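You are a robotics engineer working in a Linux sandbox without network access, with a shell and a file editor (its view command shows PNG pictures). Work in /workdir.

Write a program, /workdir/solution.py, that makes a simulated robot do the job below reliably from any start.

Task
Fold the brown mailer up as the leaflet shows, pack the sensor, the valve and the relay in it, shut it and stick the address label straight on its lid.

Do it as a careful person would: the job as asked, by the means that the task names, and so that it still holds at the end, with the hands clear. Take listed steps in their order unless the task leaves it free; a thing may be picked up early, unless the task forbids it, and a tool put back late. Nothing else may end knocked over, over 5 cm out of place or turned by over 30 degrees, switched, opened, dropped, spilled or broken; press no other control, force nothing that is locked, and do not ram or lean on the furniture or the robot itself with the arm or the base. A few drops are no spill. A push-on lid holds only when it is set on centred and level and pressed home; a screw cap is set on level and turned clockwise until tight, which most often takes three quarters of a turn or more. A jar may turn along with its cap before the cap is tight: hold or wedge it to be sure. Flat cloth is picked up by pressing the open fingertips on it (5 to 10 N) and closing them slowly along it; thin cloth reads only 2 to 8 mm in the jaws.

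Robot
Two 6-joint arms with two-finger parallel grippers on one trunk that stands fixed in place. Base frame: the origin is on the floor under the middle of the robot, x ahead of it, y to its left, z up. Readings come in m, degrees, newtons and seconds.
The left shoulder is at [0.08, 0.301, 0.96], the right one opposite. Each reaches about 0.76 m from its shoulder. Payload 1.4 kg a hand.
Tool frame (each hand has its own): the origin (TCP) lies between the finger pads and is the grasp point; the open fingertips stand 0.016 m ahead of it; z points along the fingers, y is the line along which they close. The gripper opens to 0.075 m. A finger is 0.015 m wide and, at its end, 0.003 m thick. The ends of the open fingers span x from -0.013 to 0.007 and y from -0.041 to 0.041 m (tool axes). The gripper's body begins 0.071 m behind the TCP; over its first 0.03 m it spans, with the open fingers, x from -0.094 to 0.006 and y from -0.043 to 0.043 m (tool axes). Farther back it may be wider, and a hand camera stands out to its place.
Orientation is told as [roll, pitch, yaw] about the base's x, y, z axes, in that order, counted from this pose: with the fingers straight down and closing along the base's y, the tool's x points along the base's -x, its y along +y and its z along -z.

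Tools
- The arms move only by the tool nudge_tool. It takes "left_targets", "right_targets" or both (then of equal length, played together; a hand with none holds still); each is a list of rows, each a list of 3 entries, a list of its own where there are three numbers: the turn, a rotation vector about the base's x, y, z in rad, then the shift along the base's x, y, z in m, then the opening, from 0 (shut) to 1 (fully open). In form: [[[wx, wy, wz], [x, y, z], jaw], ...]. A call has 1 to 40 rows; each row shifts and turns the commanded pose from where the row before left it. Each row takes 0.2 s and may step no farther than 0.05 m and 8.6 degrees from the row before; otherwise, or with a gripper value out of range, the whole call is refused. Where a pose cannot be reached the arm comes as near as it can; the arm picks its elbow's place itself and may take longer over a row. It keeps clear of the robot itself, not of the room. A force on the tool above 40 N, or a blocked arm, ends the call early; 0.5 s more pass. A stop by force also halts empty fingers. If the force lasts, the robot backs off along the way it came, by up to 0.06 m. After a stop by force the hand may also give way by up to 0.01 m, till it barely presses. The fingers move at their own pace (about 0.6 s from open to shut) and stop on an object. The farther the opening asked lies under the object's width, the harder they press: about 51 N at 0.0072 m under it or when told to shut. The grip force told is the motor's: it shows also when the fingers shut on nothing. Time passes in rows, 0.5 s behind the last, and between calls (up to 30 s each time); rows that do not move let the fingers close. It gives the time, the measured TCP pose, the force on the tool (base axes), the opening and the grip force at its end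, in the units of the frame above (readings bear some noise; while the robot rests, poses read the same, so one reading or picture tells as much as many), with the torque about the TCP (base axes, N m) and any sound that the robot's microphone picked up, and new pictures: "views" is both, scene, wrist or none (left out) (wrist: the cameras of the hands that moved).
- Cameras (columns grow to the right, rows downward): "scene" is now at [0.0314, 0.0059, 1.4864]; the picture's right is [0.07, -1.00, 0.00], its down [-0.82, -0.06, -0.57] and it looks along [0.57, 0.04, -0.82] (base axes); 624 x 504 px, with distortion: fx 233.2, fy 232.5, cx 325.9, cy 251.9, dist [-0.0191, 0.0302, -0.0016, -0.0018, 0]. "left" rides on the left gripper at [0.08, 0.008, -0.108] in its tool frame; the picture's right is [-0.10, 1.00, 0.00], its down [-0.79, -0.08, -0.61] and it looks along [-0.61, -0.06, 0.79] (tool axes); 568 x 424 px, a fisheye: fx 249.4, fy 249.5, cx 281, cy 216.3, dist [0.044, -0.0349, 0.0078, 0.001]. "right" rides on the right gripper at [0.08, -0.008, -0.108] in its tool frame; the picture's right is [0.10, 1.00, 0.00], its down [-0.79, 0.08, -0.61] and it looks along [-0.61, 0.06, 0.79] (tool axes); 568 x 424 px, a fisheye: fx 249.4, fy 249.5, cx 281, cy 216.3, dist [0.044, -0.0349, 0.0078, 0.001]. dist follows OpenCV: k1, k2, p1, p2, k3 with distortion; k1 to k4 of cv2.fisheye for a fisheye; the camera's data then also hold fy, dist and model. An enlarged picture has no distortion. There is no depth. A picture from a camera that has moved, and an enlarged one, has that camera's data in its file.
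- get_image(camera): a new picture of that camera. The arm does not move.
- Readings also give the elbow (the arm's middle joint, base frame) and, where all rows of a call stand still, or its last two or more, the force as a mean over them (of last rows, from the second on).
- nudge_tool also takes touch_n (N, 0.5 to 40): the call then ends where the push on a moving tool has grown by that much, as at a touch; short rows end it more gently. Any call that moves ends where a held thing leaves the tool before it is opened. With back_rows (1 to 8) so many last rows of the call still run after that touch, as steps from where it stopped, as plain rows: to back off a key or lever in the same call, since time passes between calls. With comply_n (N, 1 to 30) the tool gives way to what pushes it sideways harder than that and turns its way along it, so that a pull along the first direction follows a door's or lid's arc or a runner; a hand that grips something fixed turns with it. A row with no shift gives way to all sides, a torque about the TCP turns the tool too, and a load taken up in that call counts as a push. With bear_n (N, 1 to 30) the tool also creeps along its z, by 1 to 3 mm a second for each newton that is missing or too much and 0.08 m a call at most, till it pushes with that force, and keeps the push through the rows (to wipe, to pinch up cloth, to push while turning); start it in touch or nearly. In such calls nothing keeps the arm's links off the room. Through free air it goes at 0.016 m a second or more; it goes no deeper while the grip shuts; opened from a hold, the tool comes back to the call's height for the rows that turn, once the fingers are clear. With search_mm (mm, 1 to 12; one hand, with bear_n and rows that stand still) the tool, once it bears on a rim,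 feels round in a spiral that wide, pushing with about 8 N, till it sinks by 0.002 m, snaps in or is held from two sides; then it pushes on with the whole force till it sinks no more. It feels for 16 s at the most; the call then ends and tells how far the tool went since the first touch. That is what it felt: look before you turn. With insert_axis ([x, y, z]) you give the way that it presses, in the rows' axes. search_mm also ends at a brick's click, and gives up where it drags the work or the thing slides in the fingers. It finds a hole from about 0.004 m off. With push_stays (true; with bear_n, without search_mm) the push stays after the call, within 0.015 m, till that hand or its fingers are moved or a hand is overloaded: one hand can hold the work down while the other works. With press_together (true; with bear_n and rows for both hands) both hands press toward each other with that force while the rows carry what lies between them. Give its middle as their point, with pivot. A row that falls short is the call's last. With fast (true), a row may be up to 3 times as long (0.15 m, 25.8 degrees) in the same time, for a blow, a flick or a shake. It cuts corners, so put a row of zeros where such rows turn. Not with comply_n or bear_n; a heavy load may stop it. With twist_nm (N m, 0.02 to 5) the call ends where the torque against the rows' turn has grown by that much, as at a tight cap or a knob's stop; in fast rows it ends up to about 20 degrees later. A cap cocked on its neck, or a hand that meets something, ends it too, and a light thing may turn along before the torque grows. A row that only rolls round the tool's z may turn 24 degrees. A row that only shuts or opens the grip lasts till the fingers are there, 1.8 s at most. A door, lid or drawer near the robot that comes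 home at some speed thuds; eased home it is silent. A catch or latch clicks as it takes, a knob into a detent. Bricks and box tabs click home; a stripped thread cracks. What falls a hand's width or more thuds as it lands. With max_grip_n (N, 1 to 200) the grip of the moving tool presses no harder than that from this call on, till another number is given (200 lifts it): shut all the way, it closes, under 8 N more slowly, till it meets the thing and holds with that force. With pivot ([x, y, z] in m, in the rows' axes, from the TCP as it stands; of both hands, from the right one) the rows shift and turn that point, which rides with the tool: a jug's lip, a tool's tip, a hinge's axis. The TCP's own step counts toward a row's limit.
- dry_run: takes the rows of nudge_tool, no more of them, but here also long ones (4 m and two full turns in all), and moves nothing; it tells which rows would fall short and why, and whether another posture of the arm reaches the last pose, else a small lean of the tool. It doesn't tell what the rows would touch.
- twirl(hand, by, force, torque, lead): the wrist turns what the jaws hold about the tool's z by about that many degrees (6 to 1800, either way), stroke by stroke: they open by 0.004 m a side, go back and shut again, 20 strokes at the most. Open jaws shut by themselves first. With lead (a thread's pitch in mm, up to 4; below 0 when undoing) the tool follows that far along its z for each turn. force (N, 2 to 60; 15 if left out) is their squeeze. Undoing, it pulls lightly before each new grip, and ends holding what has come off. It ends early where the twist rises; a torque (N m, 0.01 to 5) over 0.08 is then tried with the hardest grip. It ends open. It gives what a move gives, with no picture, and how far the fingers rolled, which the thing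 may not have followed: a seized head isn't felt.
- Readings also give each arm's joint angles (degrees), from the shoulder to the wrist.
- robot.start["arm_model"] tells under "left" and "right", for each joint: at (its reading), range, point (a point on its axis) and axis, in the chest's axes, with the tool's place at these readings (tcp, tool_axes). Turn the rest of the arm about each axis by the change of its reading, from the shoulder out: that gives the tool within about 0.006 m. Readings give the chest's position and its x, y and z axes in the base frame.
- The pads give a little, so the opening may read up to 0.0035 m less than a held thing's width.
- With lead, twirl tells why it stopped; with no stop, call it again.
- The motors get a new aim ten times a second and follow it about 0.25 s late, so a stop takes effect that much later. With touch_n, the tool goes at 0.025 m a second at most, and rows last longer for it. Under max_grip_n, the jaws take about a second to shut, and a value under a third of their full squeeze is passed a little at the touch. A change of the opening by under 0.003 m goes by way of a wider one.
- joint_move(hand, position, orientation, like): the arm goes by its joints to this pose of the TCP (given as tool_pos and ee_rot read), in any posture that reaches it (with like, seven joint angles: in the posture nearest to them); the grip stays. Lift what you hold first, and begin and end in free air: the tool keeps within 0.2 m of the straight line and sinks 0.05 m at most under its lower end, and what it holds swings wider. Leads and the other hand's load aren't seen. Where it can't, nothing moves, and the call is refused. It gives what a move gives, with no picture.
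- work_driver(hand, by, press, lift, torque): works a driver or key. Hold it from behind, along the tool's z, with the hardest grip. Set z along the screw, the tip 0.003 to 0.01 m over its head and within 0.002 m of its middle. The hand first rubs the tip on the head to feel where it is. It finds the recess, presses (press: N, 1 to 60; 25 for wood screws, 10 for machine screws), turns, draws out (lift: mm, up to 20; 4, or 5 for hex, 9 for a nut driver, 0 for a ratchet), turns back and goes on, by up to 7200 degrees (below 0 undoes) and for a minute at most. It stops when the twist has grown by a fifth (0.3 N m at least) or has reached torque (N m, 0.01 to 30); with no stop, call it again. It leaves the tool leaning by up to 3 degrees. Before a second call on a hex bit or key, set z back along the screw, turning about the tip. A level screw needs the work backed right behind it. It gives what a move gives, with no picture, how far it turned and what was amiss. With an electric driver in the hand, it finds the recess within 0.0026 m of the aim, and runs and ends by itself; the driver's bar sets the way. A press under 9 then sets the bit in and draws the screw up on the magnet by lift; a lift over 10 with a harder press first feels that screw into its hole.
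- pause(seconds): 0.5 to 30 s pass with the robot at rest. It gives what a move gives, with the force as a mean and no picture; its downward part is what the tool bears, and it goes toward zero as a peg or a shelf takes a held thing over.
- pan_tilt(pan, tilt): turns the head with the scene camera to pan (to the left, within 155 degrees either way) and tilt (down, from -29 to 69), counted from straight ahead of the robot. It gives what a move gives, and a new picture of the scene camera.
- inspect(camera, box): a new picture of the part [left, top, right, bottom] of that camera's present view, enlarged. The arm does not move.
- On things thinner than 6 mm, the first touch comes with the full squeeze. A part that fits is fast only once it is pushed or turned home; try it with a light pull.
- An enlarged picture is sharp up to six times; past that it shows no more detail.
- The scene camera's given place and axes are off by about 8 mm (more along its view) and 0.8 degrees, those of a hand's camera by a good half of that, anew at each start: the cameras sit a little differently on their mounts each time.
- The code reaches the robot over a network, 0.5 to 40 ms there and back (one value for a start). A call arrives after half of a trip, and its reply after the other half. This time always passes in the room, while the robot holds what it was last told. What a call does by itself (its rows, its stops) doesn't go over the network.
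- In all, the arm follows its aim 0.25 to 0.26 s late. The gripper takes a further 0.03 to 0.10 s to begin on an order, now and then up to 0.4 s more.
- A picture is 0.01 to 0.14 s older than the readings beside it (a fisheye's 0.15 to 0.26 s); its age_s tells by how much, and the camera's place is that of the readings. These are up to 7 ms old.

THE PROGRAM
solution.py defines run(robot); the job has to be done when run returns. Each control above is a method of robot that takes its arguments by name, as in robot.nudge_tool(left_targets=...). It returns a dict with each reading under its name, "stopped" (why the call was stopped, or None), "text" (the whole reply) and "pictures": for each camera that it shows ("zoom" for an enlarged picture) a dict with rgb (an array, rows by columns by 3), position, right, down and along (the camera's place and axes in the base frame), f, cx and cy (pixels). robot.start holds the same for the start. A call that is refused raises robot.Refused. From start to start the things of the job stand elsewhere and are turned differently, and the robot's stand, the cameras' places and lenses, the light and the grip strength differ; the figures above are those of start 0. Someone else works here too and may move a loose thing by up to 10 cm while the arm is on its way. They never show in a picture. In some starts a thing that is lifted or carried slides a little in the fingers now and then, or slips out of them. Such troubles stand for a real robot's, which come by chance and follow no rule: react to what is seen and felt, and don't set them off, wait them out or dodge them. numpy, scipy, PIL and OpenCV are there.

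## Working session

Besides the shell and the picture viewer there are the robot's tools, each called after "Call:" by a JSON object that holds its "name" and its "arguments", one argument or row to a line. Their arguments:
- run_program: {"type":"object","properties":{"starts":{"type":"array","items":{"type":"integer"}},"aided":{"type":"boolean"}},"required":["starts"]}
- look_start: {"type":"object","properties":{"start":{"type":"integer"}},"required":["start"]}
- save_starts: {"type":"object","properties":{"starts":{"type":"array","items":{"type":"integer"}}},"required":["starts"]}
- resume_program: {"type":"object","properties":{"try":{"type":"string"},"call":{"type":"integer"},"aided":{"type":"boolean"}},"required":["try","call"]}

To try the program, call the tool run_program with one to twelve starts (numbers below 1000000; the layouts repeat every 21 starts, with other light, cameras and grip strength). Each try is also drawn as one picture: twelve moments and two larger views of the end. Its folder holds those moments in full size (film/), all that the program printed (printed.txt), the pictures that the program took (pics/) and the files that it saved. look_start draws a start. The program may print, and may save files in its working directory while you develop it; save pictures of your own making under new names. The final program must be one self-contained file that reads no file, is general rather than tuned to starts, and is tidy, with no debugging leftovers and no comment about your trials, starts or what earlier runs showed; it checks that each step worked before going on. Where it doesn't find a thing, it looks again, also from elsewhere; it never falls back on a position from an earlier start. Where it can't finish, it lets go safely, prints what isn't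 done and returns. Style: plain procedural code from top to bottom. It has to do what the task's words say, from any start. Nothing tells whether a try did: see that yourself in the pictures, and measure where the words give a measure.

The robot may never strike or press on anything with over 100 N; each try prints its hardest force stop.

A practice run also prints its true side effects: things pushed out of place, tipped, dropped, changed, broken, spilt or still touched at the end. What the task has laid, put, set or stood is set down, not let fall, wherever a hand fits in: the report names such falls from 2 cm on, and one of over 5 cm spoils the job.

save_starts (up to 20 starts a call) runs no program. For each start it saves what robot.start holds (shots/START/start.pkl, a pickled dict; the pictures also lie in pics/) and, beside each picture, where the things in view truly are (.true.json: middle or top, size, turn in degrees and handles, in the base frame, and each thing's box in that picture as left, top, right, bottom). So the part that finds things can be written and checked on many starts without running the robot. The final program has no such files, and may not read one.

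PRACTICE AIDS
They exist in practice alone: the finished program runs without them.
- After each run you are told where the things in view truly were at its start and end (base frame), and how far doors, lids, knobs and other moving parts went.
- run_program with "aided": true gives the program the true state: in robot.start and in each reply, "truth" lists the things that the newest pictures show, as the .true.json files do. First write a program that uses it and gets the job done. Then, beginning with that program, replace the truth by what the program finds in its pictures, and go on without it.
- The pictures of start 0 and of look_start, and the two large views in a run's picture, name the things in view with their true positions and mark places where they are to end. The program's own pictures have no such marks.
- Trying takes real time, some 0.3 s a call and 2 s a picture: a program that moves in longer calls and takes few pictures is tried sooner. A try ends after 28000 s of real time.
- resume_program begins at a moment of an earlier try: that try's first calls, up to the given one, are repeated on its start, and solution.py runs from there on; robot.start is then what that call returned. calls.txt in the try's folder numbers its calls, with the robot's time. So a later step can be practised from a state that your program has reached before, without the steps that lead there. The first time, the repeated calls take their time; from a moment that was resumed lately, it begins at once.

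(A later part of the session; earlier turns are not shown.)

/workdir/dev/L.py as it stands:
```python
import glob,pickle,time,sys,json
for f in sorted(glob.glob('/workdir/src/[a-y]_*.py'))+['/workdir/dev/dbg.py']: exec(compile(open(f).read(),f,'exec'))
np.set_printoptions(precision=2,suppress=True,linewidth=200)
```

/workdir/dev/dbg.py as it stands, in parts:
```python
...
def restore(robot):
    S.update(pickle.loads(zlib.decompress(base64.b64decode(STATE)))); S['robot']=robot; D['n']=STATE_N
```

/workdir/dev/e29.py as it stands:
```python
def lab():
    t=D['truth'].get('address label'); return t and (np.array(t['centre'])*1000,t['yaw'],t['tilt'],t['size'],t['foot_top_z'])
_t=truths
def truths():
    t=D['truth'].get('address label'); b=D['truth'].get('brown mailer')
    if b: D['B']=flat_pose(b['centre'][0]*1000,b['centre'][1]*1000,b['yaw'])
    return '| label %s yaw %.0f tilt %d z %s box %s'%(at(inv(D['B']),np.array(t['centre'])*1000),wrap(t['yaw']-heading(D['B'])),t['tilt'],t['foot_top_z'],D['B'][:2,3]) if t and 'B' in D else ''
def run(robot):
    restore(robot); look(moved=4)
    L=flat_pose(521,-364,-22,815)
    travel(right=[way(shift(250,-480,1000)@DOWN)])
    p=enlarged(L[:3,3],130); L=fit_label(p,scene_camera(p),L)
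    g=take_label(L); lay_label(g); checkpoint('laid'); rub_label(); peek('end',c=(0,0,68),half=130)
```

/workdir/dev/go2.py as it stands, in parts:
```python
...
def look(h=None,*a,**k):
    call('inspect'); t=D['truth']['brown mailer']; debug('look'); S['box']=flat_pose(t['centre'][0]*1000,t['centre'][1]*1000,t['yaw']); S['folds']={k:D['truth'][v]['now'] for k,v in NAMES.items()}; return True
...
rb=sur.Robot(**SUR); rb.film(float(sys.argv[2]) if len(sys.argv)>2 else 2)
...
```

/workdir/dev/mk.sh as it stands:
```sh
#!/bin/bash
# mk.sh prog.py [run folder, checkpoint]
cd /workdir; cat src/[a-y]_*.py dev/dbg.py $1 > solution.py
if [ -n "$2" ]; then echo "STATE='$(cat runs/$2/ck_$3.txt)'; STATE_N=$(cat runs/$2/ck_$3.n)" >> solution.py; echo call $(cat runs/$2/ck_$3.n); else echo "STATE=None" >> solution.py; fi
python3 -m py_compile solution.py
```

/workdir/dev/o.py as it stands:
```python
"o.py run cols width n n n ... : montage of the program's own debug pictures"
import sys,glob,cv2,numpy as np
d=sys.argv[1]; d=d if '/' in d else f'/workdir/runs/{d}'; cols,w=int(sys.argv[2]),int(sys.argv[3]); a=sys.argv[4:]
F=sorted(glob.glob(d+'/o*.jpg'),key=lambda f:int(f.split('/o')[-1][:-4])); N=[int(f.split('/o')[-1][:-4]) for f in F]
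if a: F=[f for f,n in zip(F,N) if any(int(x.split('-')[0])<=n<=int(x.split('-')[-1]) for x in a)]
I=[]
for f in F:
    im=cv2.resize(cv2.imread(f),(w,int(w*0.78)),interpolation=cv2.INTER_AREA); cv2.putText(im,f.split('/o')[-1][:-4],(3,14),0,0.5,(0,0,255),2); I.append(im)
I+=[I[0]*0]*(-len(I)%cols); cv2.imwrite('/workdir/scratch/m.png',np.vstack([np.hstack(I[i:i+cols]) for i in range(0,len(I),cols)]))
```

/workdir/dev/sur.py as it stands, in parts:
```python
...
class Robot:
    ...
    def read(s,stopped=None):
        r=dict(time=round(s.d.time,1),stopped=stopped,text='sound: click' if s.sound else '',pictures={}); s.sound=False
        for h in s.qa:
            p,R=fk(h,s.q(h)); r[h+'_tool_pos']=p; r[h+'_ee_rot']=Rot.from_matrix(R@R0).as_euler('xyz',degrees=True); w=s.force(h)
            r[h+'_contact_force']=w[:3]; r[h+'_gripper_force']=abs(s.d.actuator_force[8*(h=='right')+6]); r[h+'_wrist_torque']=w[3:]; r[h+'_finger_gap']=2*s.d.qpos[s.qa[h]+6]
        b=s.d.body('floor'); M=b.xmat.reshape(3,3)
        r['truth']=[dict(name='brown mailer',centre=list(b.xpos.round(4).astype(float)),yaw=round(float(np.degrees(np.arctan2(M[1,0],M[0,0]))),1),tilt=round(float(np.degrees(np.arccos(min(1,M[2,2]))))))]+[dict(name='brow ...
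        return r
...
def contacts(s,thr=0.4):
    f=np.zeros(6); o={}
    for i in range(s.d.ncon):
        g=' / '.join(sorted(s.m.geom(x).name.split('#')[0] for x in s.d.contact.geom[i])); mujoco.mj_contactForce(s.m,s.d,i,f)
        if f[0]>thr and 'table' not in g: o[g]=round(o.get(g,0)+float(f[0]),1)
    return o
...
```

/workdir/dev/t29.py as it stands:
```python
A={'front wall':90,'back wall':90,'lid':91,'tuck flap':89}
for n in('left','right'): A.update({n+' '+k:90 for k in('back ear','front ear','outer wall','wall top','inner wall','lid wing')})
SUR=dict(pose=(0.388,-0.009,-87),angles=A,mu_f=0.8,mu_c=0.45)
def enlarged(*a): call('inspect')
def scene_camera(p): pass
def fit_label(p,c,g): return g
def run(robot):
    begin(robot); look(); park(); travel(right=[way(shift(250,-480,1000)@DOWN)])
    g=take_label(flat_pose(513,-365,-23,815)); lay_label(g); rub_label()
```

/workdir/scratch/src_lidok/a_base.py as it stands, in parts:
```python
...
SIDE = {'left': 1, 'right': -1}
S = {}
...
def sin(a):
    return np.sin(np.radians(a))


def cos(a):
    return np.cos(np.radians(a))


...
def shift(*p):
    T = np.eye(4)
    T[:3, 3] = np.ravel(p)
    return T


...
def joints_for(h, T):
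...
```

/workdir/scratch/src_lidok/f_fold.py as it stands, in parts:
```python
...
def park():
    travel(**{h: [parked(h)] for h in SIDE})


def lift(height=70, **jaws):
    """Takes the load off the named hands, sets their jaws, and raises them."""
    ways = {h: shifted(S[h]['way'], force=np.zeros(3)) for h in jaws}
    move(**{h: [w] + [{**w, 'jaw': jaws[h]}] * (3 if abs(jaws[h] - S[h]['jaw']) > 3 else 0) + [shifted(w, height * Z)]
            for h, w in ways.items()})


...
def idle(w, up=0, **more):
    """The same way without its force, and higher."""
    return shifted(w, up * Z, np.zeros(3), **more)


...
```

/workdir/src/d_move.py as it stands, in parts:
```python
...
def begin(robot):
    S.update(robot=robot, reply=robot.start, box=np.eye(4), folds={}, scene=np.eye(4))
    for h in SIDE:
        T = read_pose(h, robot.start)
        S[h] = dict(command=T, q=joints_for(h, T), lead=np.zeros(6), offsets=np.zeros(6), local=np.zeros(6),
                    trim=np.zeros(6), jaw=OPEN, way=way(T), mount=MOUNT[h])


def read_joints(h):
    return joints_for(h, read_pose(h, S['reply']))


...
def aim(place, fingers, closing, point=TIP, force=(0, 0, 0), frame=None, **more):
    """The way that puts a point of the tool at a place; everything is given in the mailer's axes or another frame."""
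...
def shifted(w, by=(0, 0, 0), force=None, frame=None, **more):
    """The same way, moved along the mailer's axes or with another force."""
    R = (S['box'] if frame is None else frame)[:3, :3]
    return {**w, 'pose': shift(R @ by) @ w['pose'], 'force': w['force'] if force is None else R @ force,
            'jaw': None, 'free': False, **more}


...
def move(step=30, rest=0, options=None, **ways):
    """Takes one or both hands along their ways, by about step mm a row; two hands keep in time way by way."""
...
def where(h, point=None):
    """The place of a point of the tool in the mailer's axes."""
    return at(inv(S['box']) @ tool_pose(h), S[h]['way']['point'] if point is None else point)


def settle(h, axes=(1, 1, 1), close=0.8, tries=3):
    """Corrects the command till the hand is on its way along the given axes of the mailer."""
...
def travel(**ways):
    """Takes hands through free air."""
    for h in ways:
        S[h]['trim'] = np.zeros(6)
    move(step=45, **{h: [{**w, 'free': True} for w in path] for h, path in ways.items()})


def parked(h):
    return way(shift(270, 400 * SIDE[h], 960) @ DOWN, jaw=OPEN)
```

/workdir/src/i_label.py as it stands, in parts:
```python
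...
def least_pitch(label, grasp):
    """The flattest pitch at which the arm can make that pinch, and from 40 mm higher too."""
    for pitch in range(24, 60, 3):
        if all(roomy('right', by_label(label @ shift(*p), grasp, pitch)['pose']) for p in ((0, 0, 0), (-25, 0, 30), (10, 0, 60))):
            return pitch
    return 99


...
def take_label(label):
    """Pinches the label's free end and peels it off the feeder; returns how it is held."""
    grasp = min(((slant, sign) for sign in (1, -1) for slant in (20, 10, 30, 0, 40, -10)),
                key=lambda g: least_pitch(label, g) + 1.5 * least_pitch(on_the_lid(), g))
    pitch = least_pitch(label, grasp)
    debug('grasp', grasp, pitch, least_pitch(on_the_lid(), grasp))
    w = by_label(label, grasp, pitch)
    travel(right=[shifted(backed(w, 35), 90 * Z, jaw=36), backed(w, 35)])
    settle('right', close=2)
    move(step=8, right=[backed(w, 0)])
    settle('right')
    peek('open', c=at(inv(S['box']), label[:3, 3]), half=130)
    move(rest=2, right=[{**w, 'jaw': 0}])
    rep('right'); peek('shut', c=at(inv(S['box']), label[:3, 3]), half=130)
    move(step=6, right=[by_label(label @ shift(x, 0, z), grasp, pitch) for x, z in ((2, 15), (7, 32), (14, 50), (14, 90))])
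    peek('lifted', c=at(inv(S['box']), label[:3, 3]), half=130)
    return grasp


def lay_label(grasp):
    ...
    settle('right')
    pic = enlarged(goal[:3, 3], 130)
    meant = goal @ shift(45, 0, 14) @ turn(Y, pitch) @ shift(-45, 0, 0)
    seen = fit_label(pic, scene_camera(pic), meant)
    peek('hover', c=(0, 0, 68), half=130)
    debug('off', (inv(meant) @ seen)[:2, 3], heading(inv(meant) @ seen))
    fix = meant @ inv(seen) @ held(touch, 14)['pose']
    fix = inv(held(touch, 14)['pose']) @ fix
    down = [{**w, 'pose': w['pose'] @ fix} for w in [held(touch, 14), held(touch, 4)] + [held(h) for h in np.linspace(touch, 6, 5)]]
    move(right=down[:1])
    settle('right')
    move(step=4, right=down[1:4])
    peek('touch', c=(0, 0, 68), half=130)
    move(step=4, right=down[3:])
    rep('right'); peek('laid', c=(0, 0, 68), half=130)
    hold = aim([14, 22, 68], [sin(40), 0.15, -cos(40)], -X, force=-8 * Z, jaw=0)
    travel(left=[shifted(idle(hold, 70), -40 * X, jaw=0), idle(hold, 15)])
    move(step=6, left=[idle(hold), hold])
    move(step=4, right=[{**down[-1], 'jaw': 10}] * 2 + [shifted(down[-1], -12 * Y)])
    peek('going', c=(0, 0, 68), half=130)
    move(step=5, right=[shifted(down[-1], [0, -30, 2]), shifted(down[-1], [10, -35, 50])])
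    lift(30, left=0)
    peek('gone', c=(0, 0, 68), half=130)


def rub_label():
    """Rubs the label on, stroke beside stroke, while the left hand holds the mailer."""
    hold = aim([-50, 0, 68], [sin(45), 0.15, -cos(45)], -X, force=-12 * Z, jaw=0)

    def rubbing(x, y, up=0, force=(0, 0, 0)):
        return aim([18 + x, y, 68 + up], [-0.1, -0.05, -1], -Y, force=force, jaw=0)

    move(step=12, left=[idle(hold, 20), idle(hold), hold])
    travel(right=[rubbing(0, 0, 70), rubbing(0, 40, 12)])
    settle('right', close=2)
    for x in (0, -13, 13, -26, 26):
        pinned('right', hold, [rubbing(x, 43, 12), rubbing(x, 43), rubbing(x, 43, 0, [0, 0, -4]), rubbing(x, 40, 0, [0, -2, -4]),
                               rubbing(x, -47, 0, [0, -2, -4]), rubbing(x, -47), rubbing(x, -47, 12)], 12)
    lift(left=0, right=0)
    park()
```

```bash
cd /workdir; cat src/h_lid.py; cat dev/e26.py; cat dev/go2.py dev/lay.py dev/fl2.sh; sed -n 120,132p src/e_find.py
```

```text
# ---------------------------------------------------------------- shutting the lid

CORNER = 40  # how far from the tuck flap's crease the fingertips lie
BIAS, RAD = 0.5, 1
TUCK = 114  # how far the tuck flap is bent; it clears the front wall from 105 degrees on


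def lid_angle():
    return S['folds']['back'] + S['folds'].get('lid', 0) - 90


def panel(name, lid, **more):
    """The pose of a panel with the lid at an angle from upright; in the end the back wall gives way."""
    back = np.interp(lid, [20, 50], [S['folds']['back'], 88])
    return S['box'] @ panel_poses({**S['folds'], 'back': back, 'lid': lid + 90 - back, **more})[name]


def backed(w, by, **more):
    """The same way, drawn back along the fingers."""
    return shifted(w, -by * Z, np.zeros(3), frame=w['pose'], **more)


def steer(h, hold, ways, step=8):
    """Like pinned, but after each way the command is corrected by what the hand has missed it by."""
    for w in ways:
        pinned(h, hold, [w], step)
        debug('steer', miss(h), S['box'][:3, :3].T @ S[h]['trim'][:3])
        S[h]['trim'][:3] = np.clip(S[h]['trim'][:3] - 0.6 * S['box'][:3, :3] @ miss(h), -30, 30)


def on_wing(h, angle, down=0):
    """The way that pinches a wing of the upright lid."""
    s, name = SIDE[h], 'wing' + LETTER[h]
    w = aim([-116 * s, 194, CARD / 2], [s * sin(62), -cos(62), 0], -s * Z, frame=panel(name, lid_angle(), **{name: angle}), jaw=0)
    return {**w, 'force': -down * Z}


def turn_wings():
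    """Pinches both wings and turns them in, one after the other."""
    travel(**{h: [shifted(backed(on_wing(h, 0), 60), [-40 * SIDE[h], 0, 20], jaw=40), backed(on_wing(h, 0), 45)] for h in SIDE})
    move(step=12, **{h: [backed(on_wing(h, 0), 0)] for h in SIDE})
    for h in SIDE:
        settle(h, close=2, tries=2)
    move(rest=2, **{h: [on_wing(h, 0)] for h in SIDE})
    rep('left', 'pinch'); rep('right', 'pinch')
    there = (60, 80, 100, 115, 115, 100, 80, 55)
    angles = [(a, a) for a in (0, 20, 40)] + [(a, 40) for a in there] + [(55, a) for a in there]
    move(step=14, **{h: [on_wing(h, pair[i], 1) for pair in angles] for i, h in enumerate(SIDE)})
    move(step=15, **{h: [on_wing(h, 55)] + [backed(on_wing(h, 55), 0, jaw=30)] * 2 + [backed(on_wing(h, 55), 50)] for h in SIDE})
    S['folds'].update(wingL=55, wingR=55)
    park()


def round_wing(h, angle, effort=1):
    """The way of one finger on a wing's outer face, while the other one comes behind the lid."""
    s = SIDE[h]
    along, normal = -s * X * cos(angle) + Z * sin(angle), s * X * sin(angle) + Z * cos(angle)
    place = [-82.7 * s, 186, CARD / 2] + 40 * along - 2 * normal
    jaw = place[2] + np.interp(angle, [90, 135], [12, 2])
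    force = np.interp(angle, [50, 100, 140, 170], [0, 5, 5, 0]) * s * X + np.interp(angle, [50, 70, 100], [0, 1, 0]) * Z
    return aim(place, [s * sin(70), -cos(70), 0], -s * Z, [-6, -s * jaw / 2, 16], effort * force, panel('lid', lid_angle()), jaw=jaw)


def flatten_wing(h):
    """Squeezes a wing flat onto the lid, so that it then stays square to it."""
    s, g = SIDE[h], OTHER[h]
    hold = aim([30 * s, -61, 42], [-0.45 * s, 0, -1], -s * Y, force=-14 * Z, jaw=0)
    rest = S['folds']['wing' + LETTER[h]]
    first = round_wing(h, rest - 12, 0)
    travel(**{h: [shifted(first, [-60 * s, 0, 20], jaw=first['jaw']), shifted(first, -10 * s * X)], g: [idle(hold, 90, jaw=30), idle(hold, 40)]})
    move(step=10, **{h: [first], g: [idle(hold)] + [idle(hold, jaw=0)] * 3 + [hold]})
    steer(h, hold, [round_wing(h, a) for a in np.linspace(rest + 10, 135, 5)], 9)
    peek('swept', c=(0, 40, 110), half=200)
    pinned(h, hold, [round_wing(h, 150), shifted(round_wing(h, 178), -8 * s * X, jaw=0)] + [shifted(round_wing(h, 178), -8 * s * X, jaw=0)] * 3, 9)
    rep(h, 'flat'); peek('flat', c=(0, 40, 110), half=200)
    S[h]['trim'] = np.zeros(6)
    pinned(h, hold, [shifted(round_wing(h, a, 0), -8 * s * X, jaw=round_wing(h, a)['jaw']) for a in (165, 145, 125, 105)] + [
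        shifted(round_wing(h, 90, 0), [-15 * s, -5, 0], jaw=70), shifted(round_wing(h, 90, 0), [-70 * s, -5, 20])], 14)
    lift(90, **{g: 30})
    S['folds']['wing' + LETTER[h]] = 95
    park()


def on_rim(h):
    """The way of shut fingers that hold the box down by the top of a side wall."""
    s = SIDE[h]
    return aim([-90 * s, -25, 69], [s * sin(42), 0.25, -cos(42)], -X, [3, 2.5 * s, 16], -14 * Z, jaw=0)


def hold_rim():
    hold = on_rim('right')
    travel(right=[shifted(backed(hold, 70), -30 * Y, jaw=0), idle(hold, 10)])
    settle('right', close=1)
    move(step=8, right=[idle(hold), hold])
    return hold


def turn_tuck(hold):
    """Pinches the tuck flap and turns it forward, while the lid leans back to give the wrist room."""
    upright = lid_angle()

    def pinch(lid, tuck, push=0):
        return aim([-38, 274, CARD / 2], [sin(40), -cos(40), 0], -Z, frame=panel('tuck', lid, tuck=tuck), jaw=0) | {
            'force': -push * panel('lid', lid)[:3, 2]}

    first = pinch(upright, S['folds'].get('tuck', 0))
    travel(left=[shifted(backed(first, 55), -50 * X, jaw=40), backed(first, 50)])
    move(step=10, left=[backed(first, 0)])
    settle('left', close=2, tries=2)
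    move(rest=2, left=[first])
    back = next(a for a in range(-24, -46, -2) if margin('left', pinch(a, TUCK + 2)['pose']) > 1 or a < -42)
    pinned('left', hold, [pinch(upright + t * (back - upright), t * (TUCK + 2), 1.5 + 1.5 * t) for t in np.linspace(0.15, 1, 8)], 10)
    rep('left', 'turned %d' % back); peek('turned', c=(0, 40, 110), half=200)
    rest = 0.56 * TUCK - 7
    pinned('left', hold, [pinch(back + t * (25 - back), TUCK + t * (rest - 22 - TUCK), 3 - 4.5 * t) for t in np.linspace(0.2, 1, 5)], 14)
    free = backed(pinch(8, rest), 0, jaw=30)
    pinned('left', hold, [pinch(8, rest), free, free, backed(free, 55), shifted(backed(free, 55), -60 * X)], 15)
    S['folds'].update(lid=98 - S['folds']['back'], tuck=rest)


def astride(place, lean, point, force, jaw):
    """The way of the left hand, which comes from the side and has its fingers one behind the other."""
    return aim(place, 1.8 * X + Y * sin(lean) - Z * cos(lean), Y * cos(lean) + Z * sin(lean), point, force, jaw=jaw)


def on_corner(lid, tuck, effort=1):
    """The way with one fingertip on the lid and one on the tuck flap, and the crease between them close to the palm."""
    L, T = (inv(S['box']) @ panel(name, lid, tuck=tuck) for name in ('lid', 'tuck'))
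    rear, front = at(L, [25, 239 - CORNER, -0.5]), at(T, [25, 239 + CORNER, -0.5])
    push = np.interp(tuck, [S['folds']['tuck'], TUCK], [0, 3.5])
    force = push * T[:3, 2] + (180 - push * (CORNER + 115 * cos(tuck))) / (115 - CORNER) * L[:3, 2] - BIAS * push * L[:3, 1]
    return astride((rear + front) / 2, max(lid + tuck / 2 - 90, -50), [6, 0, 16], effort * force, np.linalg.norm(rear - front))


def on_lid(lid, lean, force, jaw=OPEN):
    """The way of the rear fingertip on the lid, which pushes square to it."""
    T = inv(S['box']) @ panel('lid', lid)
    return astride(at(T, [25, 239 - CORNER, -0.5]), lean, [6, jaw / 2, 16], force * T[:3, 2], jaw)


def shut_lid(hold):
    """Takes the corner of lid and tuck flap between the fingers, swings it down till the flap is in, and presses it home."""
    lid, tuck = lid_angle(), S['folds']['tuck']
    first = on_corner(lid, tuck, 0)
    travel(left=[shifted(first, [-70, 0, 70], jaw=first['jaw']), shifted(first, [-10, 12, 30])])
    move(step=10, left=[shifted(first, [0, 4, 4])])
    settle('left', close=2)
    trim = S['left']['trim'].copy()
    for t in np.linspace(0, 1, 6):
        now = max(lid, 26 + 24 * t)
        pinned('left', hold, [on_corner(now, tuck + t * (TUCK - tuck))])
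        debug('steer', miss('left'), S['box'][:3, :3].T @ S['left']['trim'][:3])
        along = panel('lid', now)[:3, 1]
        off = S['box'][:3, :3] @ miss('left')
        S['left']['trim'][:3] -= 0.6 * (off - RAD * along * min(off @ along, 0))
    pinned('left', hold, [on_corner(a, TUCK) for a in (56, 62, 68)], 6)
    rep('left'); peek('swing', c=(0, 20, 90), half=170)
    S['left']['trim'] = trim
    pinned('left', hold, [on_lid(70, 25, 3, 56), on_lid(73, 8, 3, 62), on_lid(78, -8, 4, 66)], 6)
    rep('left'); peek('let go', c=(0, 20, 90), half=170)
    said = pinned('left', hold, [on_lid(90, -10, 6, 66), on_lid(90, -10, 11, 66)], 6)
    rep('left', 'pressed'); peek('pressed', c=(0, 20, 60), half=150)
    lift(120, left=66, right=0)
    S['folds'].update(back=90, lid=90, tuck=90)
A={'front wall':90,'back wall':84}
for n in('left','right'): A.update({n+' '+k:90 for k in('back ear','front ear','outer wall','wall top','inner wall')})
SUR=dict(pose=(0.387,0.0,-87),angles=A,mu_f=0.8,mu_c=0.45)
def run(robot):
    if STATE: restore(robot)
    else: begin(robot); look(); park()
    look(moved=4,unsure={'back':3,'lid':3})
    turn_wings(); look(moved=10,unsure={'lid':4,'wingL':6,'wingR':6}); checkpoint('turned')
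    for h in SIDE:
        flatten_wing(h); look(moved=10,unsure={'lid':4,'wingL':6,'wingR':6})
    checkpoint('flat')
    hold=hold_rim(); turn_tuck(hold); look(moved=5,unsure={'lid':5,'tuck':6}); checkpoint('tuck')
    shut_lid(hold); park(); peek('end'); call('pause',seconds=20); peek('later')
"python3 dev/go2.py prog.py [film dt] [python lines run afterwards]"
import sys; sys.path.insert(0,'/workdir/dev')
import sur
exec(open('/workdir/dev/L.py').read()); D['sur']=True; SUR={}; STATE=None
NAMES={'front':'front wall','back':'back wall','lid':'lid','tuck':'tuck flap'}
for n,w in (('L','left'),('R','right')): NAMES.update({'front ear'+n:w+' front ear','back ear'+n:w+' back ear','wing'+n:w+' lid wing','outer'+n:w+' outer wall','top'+n:w+' wall top','inner'+n:w+' inner wall'})
def look(h=None,*a,**k):
    call('inspect'); t=D['truth']['brown mailer']; debug('look'); S['box']=flat_pose(t['centre'][0]*1000,t['centre'][1]*1000,t['yaw']); S['folds']={k:D['truth'][v]['now'] for k,v in NAMES.items()}; return True
def find_mailer(): look(); return 0,0
def calibrate(*a): pass
def checkpoint(n): pass
exec(open(sys.argv[1]).read())
rb=sur.Robot(**SUR); rb.film(float(sys.argv[2]) if len(sys.argv)>2 else 2)
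try: run(rb)
except Exception: print(traceback.format_exc()[-600:])
print('T',round(rb.d.time),rb.hits)
exec(sys.argv[3] if len(sys.argv)>3 else 'rb.sheet()')
LAY={}
for n in range(20):
    T=json.load(open(glob.glob(f'/workdir/shots/{n}/pics/*scene*.true.json')[0])); T=T if isinstance(T,list) else T.get('things',T)
    LAY[n]={t['name']:t for t in T}
def P(n,k,dy=0): t=LAY[n][k]; return flat_pose(t['centre'][0]*1000,t['centre'][1]*1000,t['yaw']+dy,t['centre'][2]*1000)
#!/bin/bash
sed -E 's/[LR](outer|walltop|inner|frontear|backear)=(7[6-9]|8.|9.|10[0-3]) //g' | grep -v -e '^left_' -e '^right_' -e '^chest' -e '^head' -e '^time' -e 'joints allow' | cut -c1-${1:-330}
            if T is not None:
                views.append((h, read_joints(h), T))
        travel(**{h: [parked(h)]})
        mounts = [m for m in mounts if m is not None]
        if not mounts or sum(v[0] == h for v in views) < 2:
            raise Failed('the %s camera does not show the blank and the fingers' % h)
        S[h]['mount'] = shift(np.median([m[:3, 3] for m in mounts], 0) - MOUNT[h][:3, 3]) @ MOUNT[h]

    def misses(v):
        box = S['box'] @ flat_pose(*v[:3], 0)
        scene = inv(camera_pose(scene_pic)) @ box @ inv(scene_sight)
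        out = [scene[:3, 3] / 6, rotvec(scene) / 0.5, v[3:] / 2]
        for h, q, T in views:
```

```bash
cd /workdir; python3 - <<'E'
import re
s=open('src/i_label.py').read()
s=s.replace("for slant in (20, 10, 30, 0, 40, -10))","for slant in (20, 10, 0, -10))")
s=s.replace("np.linspace(touch, 6, 5)","np.linspace(touch, 12, 5)")
i=s.index("def rub_label")
s=s[:i]+'''def press_label():
    """Presses the label on with both fingertips, from its middle outward."""
    def tips(y, jaw, up=0, force=0):
        return aim([18, y, 68 + up], -Z, -X, force=-force * Z, jaw=jaw)

    travel(right=[tips(0, 20, 60), tips(0, 20, 10)], left=[parked('left')])
    settle('right', close=1.5)
    spots = [(y, jaw) for jaw in (20, 50) for y in (0, 13, 26, 38, -13, -26, -38)]
    move(step=15, right=[tips(*spot, *dab) for spot in spots for dab in ((10, 0), (0, 0), (0, 9), (0, 0), (10, 0))])
    lift(right=50)
    park()
'''
open('src/i_label.py','w').write(s)
for f in('dev/e29.py','dev/t29.py'):
    s=open(f).read().replace('rub_label','press_label'); open(f,'w').write(s)
E
python3 dev/go2.py dev/t29.py 2 "rb.sheet(views=((-70,15),),n=24,cols=6,W=260,H=220,sc=600,c=(0.38,0,0.87))" | dev/fl2.sh 200
```

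```text
[1] look | front=90 back=90 lid=92 tuckflap=89 Llidwing=90 Rlidwing=90 box[388.  -9. 742.] y-87 t0
[3] grasp (-10, -1) 24 42 | front=90 back=90 lid=92 tuckflap=89 Llidwing=90 Rlidwing=90 box[0. 0. 2.] y-0 t0
[6] open | front=90 back=90 lid=92 tuckflap=89 Llidwing=90 Rlidwing=90 box[0. 0. 2.] y-0 t0
[7]  r at [350.21  82.02  75.01] miss [-0.01  0.09  0.01] rot [ 0.   -0.    0.01] F [-2.72 -6.84  5.54] gap -2.4 grip 33
[8] shut | front=90 back=90 lid=92 tuckflap=89 Llidwing=90 Rlidwing=90 box[0. 0. 2.] y-0 t0
[10] lifted | front=90 back=90 lid=92 tuckflap=89 Llidwing=90 Rlidwing=90 box[0. 0. 2.] y-0 t0
[13] hover | front=90 back=90 lid=92 tuckflap=89 Llidwing=90 Rlidwing=90 box[0. 0. 2.] y-0 t0
[13] off [-0. -0.] -2.71527584201574e-16 | front=90 back=90 lid=92 tuckflap=89 Llidwing=90 Rlidwing=90 box[0. 0. 2.] y-0 t0
[16] touch | front=90 back=90 lid=92 tuckflap=89 Llidwing=90 Rlidwing=90 box[0. 0. 2.] y-0 t0
[17]  r at [ 18.03 -26.01  80.01] miss [ 0.03 -0.01  0.01] rot [-0.   -0.01 -0.  ] F [-0.37  1.65  3.57] gap -2.4 grip 33
[18] laid | front=90 back=90 lid=92 tuckflap=89 Llidwing=90 Rlidwing=90 box[-0.  0.  2.] y-0 t0
[22] going | front=89 back=91 lid=91 tuckflap=90 Llidwing=90 Rlidwing=90 box[ 50. -16.   1.] y-2 t0
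[25] gone | front=90 back=90 lid=92 tuckflap=90 Llidwing=90 Rlidwing=90 box[ 81. -16.   2.] y-4 t0
T 83 {'GUARD left cam/right j5': (14.4, 26), 'left cam / right j5': (20.1, 27), 'GUARD left cam/right wrist': (21.1, 28), 'GUARD left cam/right palm': (27.9, 30), 'GUARD left cam/right palm2': (32.8, 
```

```bash
cd /workdir; python3 - <<'E'
s=open('src/i_label.py').read()
s=s.replace("hold = aim([14, 22, 68], [sin(40), 0.15, -cos(40)], -X, force=-8 * Z, jaw=0)","hold = aim([16, 22, 68], [sin(40), 0, -cos(40)], Y, [6, 0, 16], -8 * Z, jaw=0)")
open('src/i_label.py','w').write(s)
E
python3 dev/go2.py dev/t29.py 2 "rb.sheet(views=((-70,15),),n=24,cols=6,W=260,H=220,sc=600,c=(0.38,0,0.87))" | dev/fl2.sh 400 | tail -4; dev/mk.sh dev/e29.py 052_start1 shut
```

```text
[18] laid | front=90 back=90 lid=92 tuckflap=89 Llidwing=90 Rlidwing=90 box[-0.  0.  2.] y-0 t0
[22] going | front=90 back=84 lid=98 tuckflap=84 Llidwing=90 Rlidwing=90 box[-18.  11.   1.] y3 t0
[25] gone | front=90 back=90 lid=92 tuckflap=90 Llidwing=90 Rlidwing=90 box[-8. 10.  2.] y2 t0
T 84 {'BODY right j4': (11.7, 33), 'BODY right wrist': (4.9, 35)}
call 310
```

```bash
cd /workdir; python3 - <<'E'
s=open('dev/e29.py').read()
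s=s.replace("def run(robot):\n    restore(robot); look(moved=4)\n",'''def shove(d):
    w=lambda h,y,f,g=0: aim([-86*SIDE[h],y,69],-Z,-X,force=-f*Z+g*Y,jaw=0)
    travel(**{h:[idle(w(h,0,0),60,jaw=0),idle(w(h,0,0),10)] for h in SIDE})
    move(step=8,rest=1,**{h:[w(h,0,0),w(h,0,6),w(h,0,6,3.3),w(h,d,6,3.3)] for h in SIDE})
    lift(left=0,right=0); S['box']=S['box']@shift(0,d,0); park(); look(moved=12)
def run(robot):
    restore(robot); look(moved=4); shove(35)
''')
open('dev/e29.py','w').write(s)
s=open('dev/t29.py').read().replace("0.388,-0.009,-87","0.42,-0.005,-89")
open('dev/t29.py','w').write(s)
E
python3 dev/go2.py dev/t29.py 1 "rb.sheet(views=((-150,15),),n=24,cols=6,W=260,H=220,sc=700,c=(0.40,0,0.85),t0=22,t1=46)" | dev/fl2.sh 400 | tail -14; grep -n "def sheet" -A12 dev/sur.py
```

```text
[1] look | front=90 back=90 lid=92 tuckflap=89 Llidwing=90 Rlidwing=90 box[420.  -5. 742.] y-89 t0
[3] grasp (-10, -1) 24 30 | front=90 back=90 lid=92 tuckflap=89 Llidwing=90 Rlidwing=90 box[0. 0. 2.] y-0 t0
[6] open | front=90 back=90 lid=92 tuckflap=89 Llidwing=90 Rlidwing=90 box[0. 0. 2.] y-0 t0
[7]  r at [350.57  62.12  75.01] miss [-0.01  0.09  0.01] rot [ 0.   -0.    0.01] F [-2.48 -6.93  5.54] gap -2.4 grip 33
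[8] shut | front=90 back=90 lid=92 tuckflap=89 Llidwing=90 Rlidwing=90 box[0. 0. 2.] y-0 t0
[10] lifted | front=90 back=90 lid=92 tuckflap=89 Llidwing=90 Rlidwing=90 box[0. 0. 2.] y-0 t0
[13] hover | front=90 back=90 lid=92 tuckflap=89 Llidwing=90 Rlidwing=90 box[0. 0. 2.] y-0 t0
[13] off [-0. -0.] 3.528609106737218e-17 | front=90 back=90 lid=92 tuckflap=89 Llidwing=90 Rlidwing=90 box[0. 0. 2.] y-0 t0
[16] touch | front=90 back=90 lid=92 tuckflap=89 Llidwing=90 Rlidwing=90 box[0. 0. 2.] y-0 t0
[17]  r at [ 18.07 -26.03  79.98] miss [ 0.07 -0.04 -0.02] rot [-0.01 -0.01 -0.  ] F [-0.64  2.19  3.13] gap -2.4 grip 33
[18] laid | front=90 back=90 lid=92 tuckflap=89 Llidwing=90 Rlidwing=90 box[0. 0. 2.] y-0 t0
[22] going | front=90 back=84 lid=98 tuckflap=84 Llidwing=90 Rlidwing=90 box[-20.  10.   1.] y3 t0
[25] gone | front=90 back=90 lid=92 tuckflap=90 Llidwing=90 Rlidwing=90 box[-8. 10.  2.] y1 t0
T 80 {'BODY right j4': (7.3, 32), 'LIMIT right q4': (0.7, 67)}
176:    def sheet(s,views=((0,35),),c=(0.37,0,0.83),sc=850,cols=4,n=12,out='/workdir/scratch/m.png',**kw):
177-        F=s.frames if len(s.frames)<=n else [s.frames[int(i)] for i in np.linspace(0,len(s.frames)-1,n)]
178-        I=[s.draw(f,*v,np.array(c),sc,**kw) for f in F for v in views]; I+=[I[0]*0]*(-len(I)%cols)
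179-        cv2.imwrite(out,np.vstack([np.hstack(I[i:i+cols]) for i in range(0,len(I),cols)])[...,::-1])
180-def contacts(s,thr=0.4):
181-    f=np.zeros(6); o={}
182-    for i in range(s.d.ncon):
183-        g=' / '.join(sorted(s.m.geom(x).name.split('#')[0] for x in s.d.contact.geom[i])); mujoco.mj_contactForce(s.m,s.d,i,f)
184-        if f[0]>thr and 'table' not in g: o[g]=round(o.get(g,0)+float(f[0]),1)
185-    return o
186-Robot.contacts=contactsTraceback (most recent call last):
  File "/workdir/dev/go2.py", line 17, in <module>
    exec(sys.argv[3] if len(sys.argv)>3 else 'rb.sheet()')
    ~~~~^^^^^^^^^^^^^^^^^^^^^^^^^^^^^^^^^^^^^^^^^^^^^^^^^^
  File "<string>", line 1, in <module>
  File "/workdir/dev/sur.py", line 178, in sheet
    I=[s.draw(f,*v,np.array(c),sc,**kw) for f in F for v in views]; I+=[I[0]*0]*(-len(I)%cols)
       ~~~~~~^^^^^^^^^^^^^^^^^^^^^^^^^^
TypeError: Robot.draw() got an unexpected keyword argument 't0'
```

```bash
cd /workdir; cat > scratch/t.py <<'E'
exec(open('dev/t29.py').read())
_m=move
def move(*a,**k):
    r=_m(*a,**k)
    if 25<rb.d.time<50: print(round(rb.d.time,1),list(k),rb.contacts(),truths()[-30:],where('left'),list(rb.hits))
    return r
E
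python3 dev/go2.py scratch/t.py 2 pass | dev/fl2.sh 300 | grep -v '^\['
```

```text
26.6 ['step', 'left'] {} wing=90 box[-0.  0.  2.] y0 t0 [14.83 20.44 81.54] []
28.5 ['step', 'left'] {'left tip / lid': 16.0, 'floor / tuck flap': 5.0} g=90 box[-11.   4.   1.] y1 t0 [ 3.38 31.55 65.93] []
30.1 ['step', 'right'] {'left tip / lid': 18.4, 'floor / tuck flap': 6.0} g=90 box[-20.  10.   1.] y3 t0 [-6.7  39.24 65.88] []
33.4 ['step', 'right'] {'left tip / lid': 18.5, 'floor / tuck flap': 6.0} g=90 box[-21.  14.   1.] y3 t0 [-8.04 35.54 66.19] ['BODY right j4']
35.2 ['left'] {} wing=90 box[-8. 10.  2.] y1 t0 [14.17 24.69 98.54] ['BODY right j4']
40.4 ['step', 'right', 'left'] {} wing=90 box[-8. 10.  2.] y1 t0 [-407.55 -142.95  203.99] ['BODY right j4']
T 80 {'BODY right j4': (7.3, 32), 'LIMIT right q4': (0.7, 67)}
```

```bash
cd /workdir; cat > scratch/t.py <<'E'
exec(open('dev/t29.py').read())
def run(robot):
    begin(robot); look(); park()
    hold = aim([16, 22, 68], [sin(40), 0, -cos(40)], Y, [6, 0, 16], -8 * Z, jaw=0)
    travel(left=[shifted(idle(hold, 70), -40 * X, jaw=0), idle(hold, 15)])
    print(joints_for('left',hold['pose']))
    for f in (0,2,4,6,8):
        move(step=6,left=[shifted(hold,force=-f*Z)]); print(f,rb.contacts(),truths()[-30:],where('left'),read_joints('left'),joints_for('left',S['left']['command']))
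E
python3 dev/go2.py scratch/t.py 2 pass | dev/fl2.sh 300 | grep -v '^\[1\]'
```

```text
[ 32.4   41.21  88.82  25.17  57.55 -49.28]
0 {} idwing=90 box[0. 0. 2.] y-0 t0 [15.94 21.91 67.84] [ 32.41  41.22  88.82  25.19  57.56 -49.26] [ 32.75  42.36  89.72  24.32  58.2  -48.66]
2 {'left tip / lid': 9.1, 'floor / tuck flap': 2.8} wing=90 box[-2.  1.  1.] y0 t0 [13.03 24.14 66.5 ] [ 32.17  41.29  88.89  25.11  58.1  -49.25] [ 32.75  43.04  90.15  25.18  58.88 -48.66]
4 {'left tip / lid': 12.4, 'floor / tuck flap': 3.8} wing=90 box[-5.  2.  1.] y1 t0 [ 9.1  27.85 66.35] [ 31.87  41.2   88.89  25.11  58.99 -49.24] [ 32.75  43.72  90.59  26.03  59.57 -48.66]
6 {'left tip / lid': 14.6, 'floor / tuck flap': 4.4} g=90 box[-10.   5.   1.] y1 t0 [ 3.78 32.44 66.14] [ 31.51  41.07  88.9   25.16  60.24 -49.23] [ 32.75  44.4   91.02  26.88  60.25 -48.66]
8 {'left tip / lid': 17.0, 'floor / tuck flap': 5.4} g=90 box[-16.   8.   1.] y2 t0 [-1.88 36.37 66.  ] [ 31.15  40.92  88.91  25.37  61.44 -49.23] [ 32.75  45.08  91.45  27.74  60.94 -48.66]
T 9 {}
```

```bash
cd /workdir; sed -i 's/((0, 0, 0), (-25, 0, 30), (10, 0, 60))/((0, 0, 0), (-35, 0, 12), (10, 0, 60))/' src/i_label.py; python3 dev/go2.py dev/t29.py 2 pass | dev/fl2.sh 200 | grep -e grasp -e '^T'; dev/mk.sh dev/e29.py 052_start1 shut
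```

```text
[3] grasp (-10, -1) 24 36 | front=90 back=90 lid=92 tuckflap=89 Llidwing=90 Rlidwing=90 box[0. 0. 2.] y-0 t0
T 81 {'LIMIT right q4': (0.7, 68)}
call 310
```

Call:
{"name": "resume_program", "arguments": {
  "try": "052_start1",
  "call": 310,
  "aided": true
}}

```text
start 1: the program crashed; ended at 604 s after 26 calls; force stops 0; side effects: parcel label is still touched; picture: runs/055_start1/film.png
truly, at the start (base frame, m): brown mailer middle [0.411, 0.009, 0.741], turned -79.0 degrees; sensor middle [0.532, 0.277, 0.748], turned 169.0 degrees; brown mailer inside top [0.415, 0.01, 0.743], turned -79.0 degrees; valve middle [0.412, 0.402, 0.749], turned -170.0 degrees; relay middle [0.496, 0.401, 0.75], turned -95.0 degrees; address label middle [0.513, -0.358, 0.815], turned -112.0 degrees; brown mailer left inner wall middle [0.375, 0.203, 0.741], turned to 0.0 degrees (shut 90.0, open 0.0); brown mailer left wall top middle [0.381, 0.168, 0.741], turned to 0.0 degrees (shut 90.0, open 0.0); brown mailer left outer wall middle [0.388, 0.133, 0.741], turned to -0.0 degrees (shut 90.0, open 0.0); brown mailer left front ear middle [0.301, 0.107, 0.741], turned to -0.0 degrees (shut 90.0, open 0.0); brown mailer left back ear middle [0.478, 0.14, 0.741], turned to 0.0 degrees (shut 90.0, open 0.0); label feeder middle [0.548, -0.372, 0.777], turned -112.0 degrees; brown mailer left lid wing middle [0.57, 0.147, 0.741], turned to 0.0 degrees (shut 90.0, open 0.0); brown mailer front wall middle [0.321, -0.008, 0.741], turned to 0.0 degrees (shut 90.0, open 0.0); brown mailer right inner wall middle [0.447, -0.185, 0.741], turned to 0.0 degrees (shut 90.0, open 0.0); brown mailer back wall middle [0.501, 0.026, 0.741], turned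 to -0.0 degrees (shut 90.0, open 0.0)
truly, at the end (base frame, m): sensor middle [0.532, 0.277, 0.748], turned 169.0 degrees; valve middle [0.412, 0.402, 0.749], turned -170.0 degrees; relay middle [0.496, 0.401, 0.75], turned -95.0 degrees; address label middle [0.433, -0.033, 0.841], turned -84.0 degrees; brown mailer lid middle [0.424, -0.017, 0.804], turned to 91.7 degrees (shut 90.0, open 0.0); brown mailer right wall top middle [0.432, -0.107, 0.807], turned to 82.1 degrees (shut 90.0, open 0.0); brown mailer tuck flap middle [0.367, -0.023, 0.773], turned to 87.9 degrees (shut 90.0, open 0.0); brown mailer front wall middle [0.364, -0.023, 0.774], turned to 89.4 degrees (shut 90.0, open 0.0); brown mailer right lid wing middle [0.433, -0.098, 0.78], turned to 92.0 degrees (shut 90.0, open 0.0); brown mailer left wall top middle [0.414, 0.072, 0.807], turned to 80.6 degrees (shut 90.0, open 0.0); brown mailer right inner wall middle [0.432, -0.103, 0.775], turned to 97.2 degrees (shut 90.0, open 0.0); brown mailer back wall middle [0.481, -0.011, 0.774], turned to 90.6 degrees (shut 90.0, open 0.0); brown mailer right outer wall middle [0.432, -0.11, 0.774], turned to 89.6 degrees (shut 90.0, open 0.0); brown mailer left lid wing middle [0.416, 0.064, 0.78], turned to 90.9 degrees (shut 90.0, open 0.0); brown mailer left inner wall middle [0.414, 0.069, 0.776], turned to 98.7 degrees (shut 90.0, open 0.0); brown mailer left outer wall middle [0.413, 0.076, 0.774], turned to 89.6 degrees (shut 90.0, open 0.0)
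truly, parts that move: brown mailer left inner wall turns from 90 (shut) to 0 (open) degrees: 0 at the start, 0 to 98.8 on the way, 98.7 at the end; brown mailer left wall top turns from 90 (shut) to 0 (open) degrees: 0 at the start, 0 to 80.6 on the way, 80.6 at the end; brown mailer left outer wall turns from 90 (shut) to 0 (open) degrees: -0 at the start, -0 to 89.6 on the way, 89.6 at the end; brown mailer left front ear turns from 90 (shut) to 0 (open) degrees: -0 at the start, -0 to 89.5 on the way, 89.5 at the end; brown mailer left back ear turns from 90 (shut) to 0 (open) degrees: 0 at the start, 0 to 0 on the way, 0 at the end; brown mailer left lid wing turns from 90 (shut) to 0 (open) degrees: 0 at the start, 0 to 91 on the way, 90.9 at the end; brown mailer front wall turns from 90 (shut) to 0 (open) degrees: 0 at the start, 0 to 89.5 on the way, 89.4 at the end; brown mailer right inner wall turns from 90 (shut) to 0 (open) degrees: 0 at the start, 0 to 97.2 on the way, 97.2 at the end
[311] look None [-1.5 -1.7  0.7  0.  -0.  -0.   0.   0.   0. ] 0.87 
[316] look None [18.1  6.5  1.8 -0.   0.  -0.  -0.  -0.   0. ] 0.82 
[318] label [ 513.3 -365.7  815. ] -23.6 60 
[318] grasp (-10, -1) 24 36 
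[326] open 
[327]  r at [335.2  29.6  84.8] miss [ 1.2 -0.6  9.8] rot [ 1.3  0.  -0.6] F [-1.4  2.2  0.3] gap 0.2 grip 58
[328] shut 
[330] lifted 
[335] label [440.6 -39.7 848.2] 6.5 35 
[336] hover 
Traceback (most recent call last):
  File "solution.py", line 1447, in run
    g=take_label(L); lay_label(g); checkpoint('laid'); press_label(); peek('end',c=(0,0,68),half=130)
                     ~~~~~~~~~^^^
  File "solution.py", line 1352, in lay_label
    debug('off', (inv(meant) @ seen)[:2, 3], heading(inv(meant) @ seen))
                  ~~~~~~~~~~~^~~~~~
ValueError: matmul: Input operand 1 does not have enough dimensions (has 0, gufunc core with signature (n?,k),(k,m?)->(n?,m?) requires 1)
```

```bash
cd /workdir; ls runs/055_start1; python3 dev/o.py 055_start1 3 520 4
```

```text
calls.txt
film
film.png
log.pkl
o311.jpg
o311.pkl
o316.jpg
o316.pkl
o326.jpg
o328.jpg
o330.jpg
o336.jpg
pics
printed.txt
solution.pyTraceback (most recent call last):
  File "/workdir/dev/o.py", line 9, in <module>
    I+=[I[0]*0]*(-len(I)%cols); cv2.imwrite('/workdir/scratch/m.png',np.vstack([np.hstack(I[i:i+cols]) for i in range(0,len(I),cols)]))
        ~^^^
IndexError: list index out of range
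```

View /workdir/scratch/m.png

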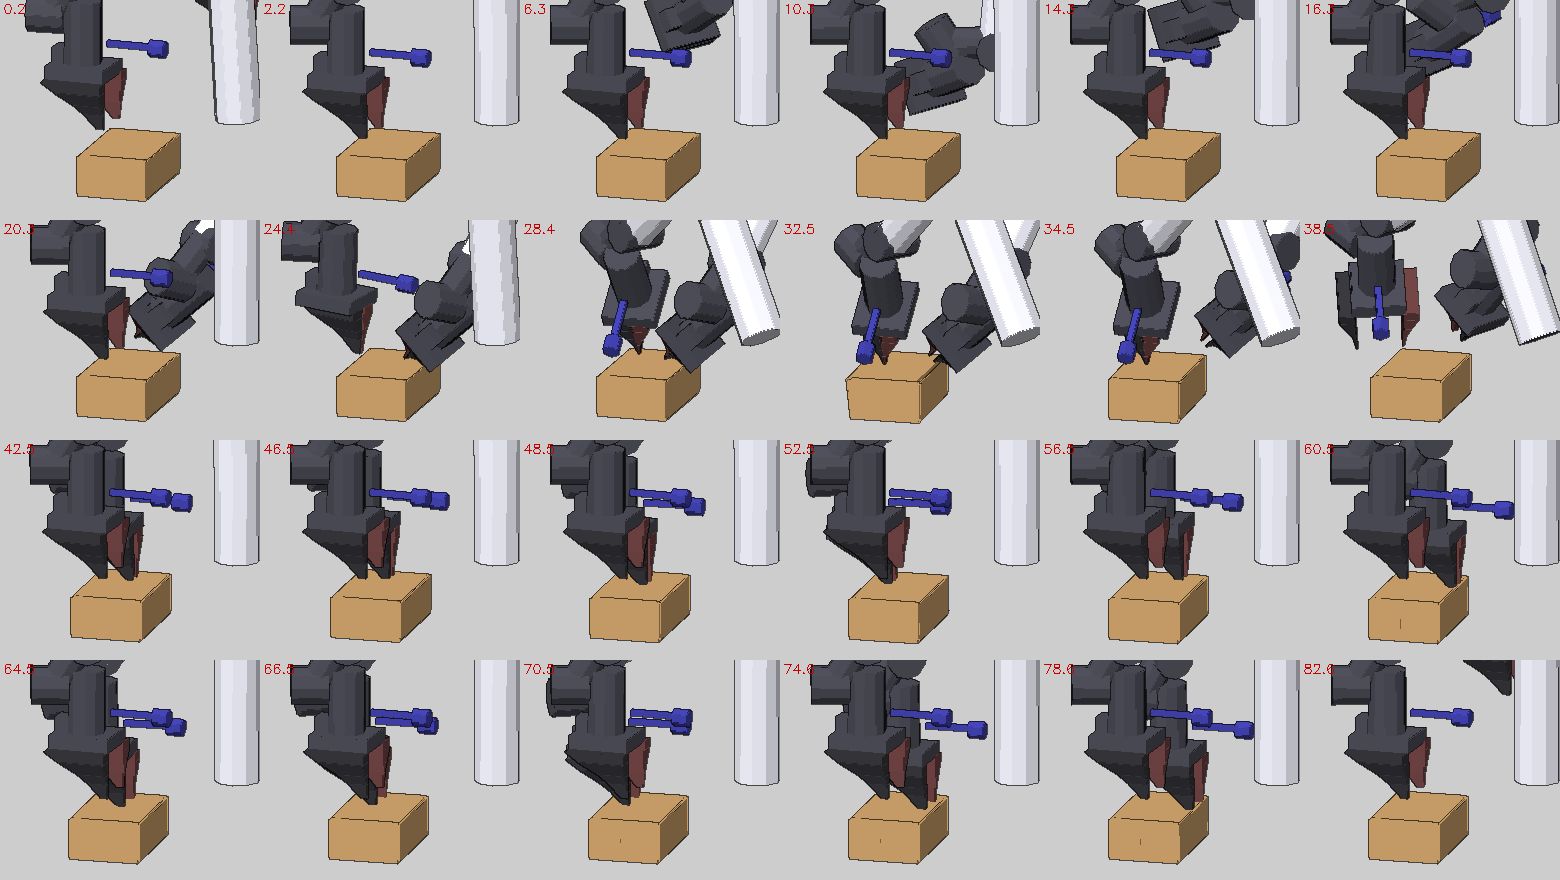

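```bash
cd /workdir; cat dev/o.py; python3 dev/o.py 055 2 700 4
```

```text
"o.py run cols width n n n ... : montage of the program's own debug pictures"
import sys,glob,cv2,numpy as np
d=sys.argv[1]; d=d if '/' in d else f'/workdir/runs/{d}'; cols,w=int(sys.argv[2]),int(sys.argv[3]); a=sys.argv[4:]
F=sorted(glob.glob(d+'/o*.jpg'),key=lambda f:int(f.split('/o')[-1][:-4])); N=[int(f.split('/o')[-1][:-4]) for f in F]
if a: F=[f for f,n in zip(F,N) if any(int(x.split('-')[0])<=n<=int(x.split('-')[-1]) for x in a)]
I=[]
for f in F:
    im=cv2.resize(cv2.imread(f),(w,int(w*0.78)),interpolation=cv2.INTER_AREA); cv2.putText(im,f.split('/o')[-1][:-4],(3,14),0,0.5,(0,0,255),2); I.append(im)
I+=[I[0]*0]*(-len(I)%cols); cv2.imwrite('/workdir/scratch/m.png',np.vstack([np.hstack(I[i:i+cols]) for i in range(0,len(I),cols)]))Traceback (most recent call last):
  File "/workdir/dev/o.py", line 9, in <module>
    I+=[I[0]*0]*(-len(I)%cols); cv2.imwrite('/workdir/scratch/m.png',np.vstack([np.hstack(I[i:i+cols]) for i in range(0,len(I),cols)]))
        ~^^^
IndexError: list index out of range
```

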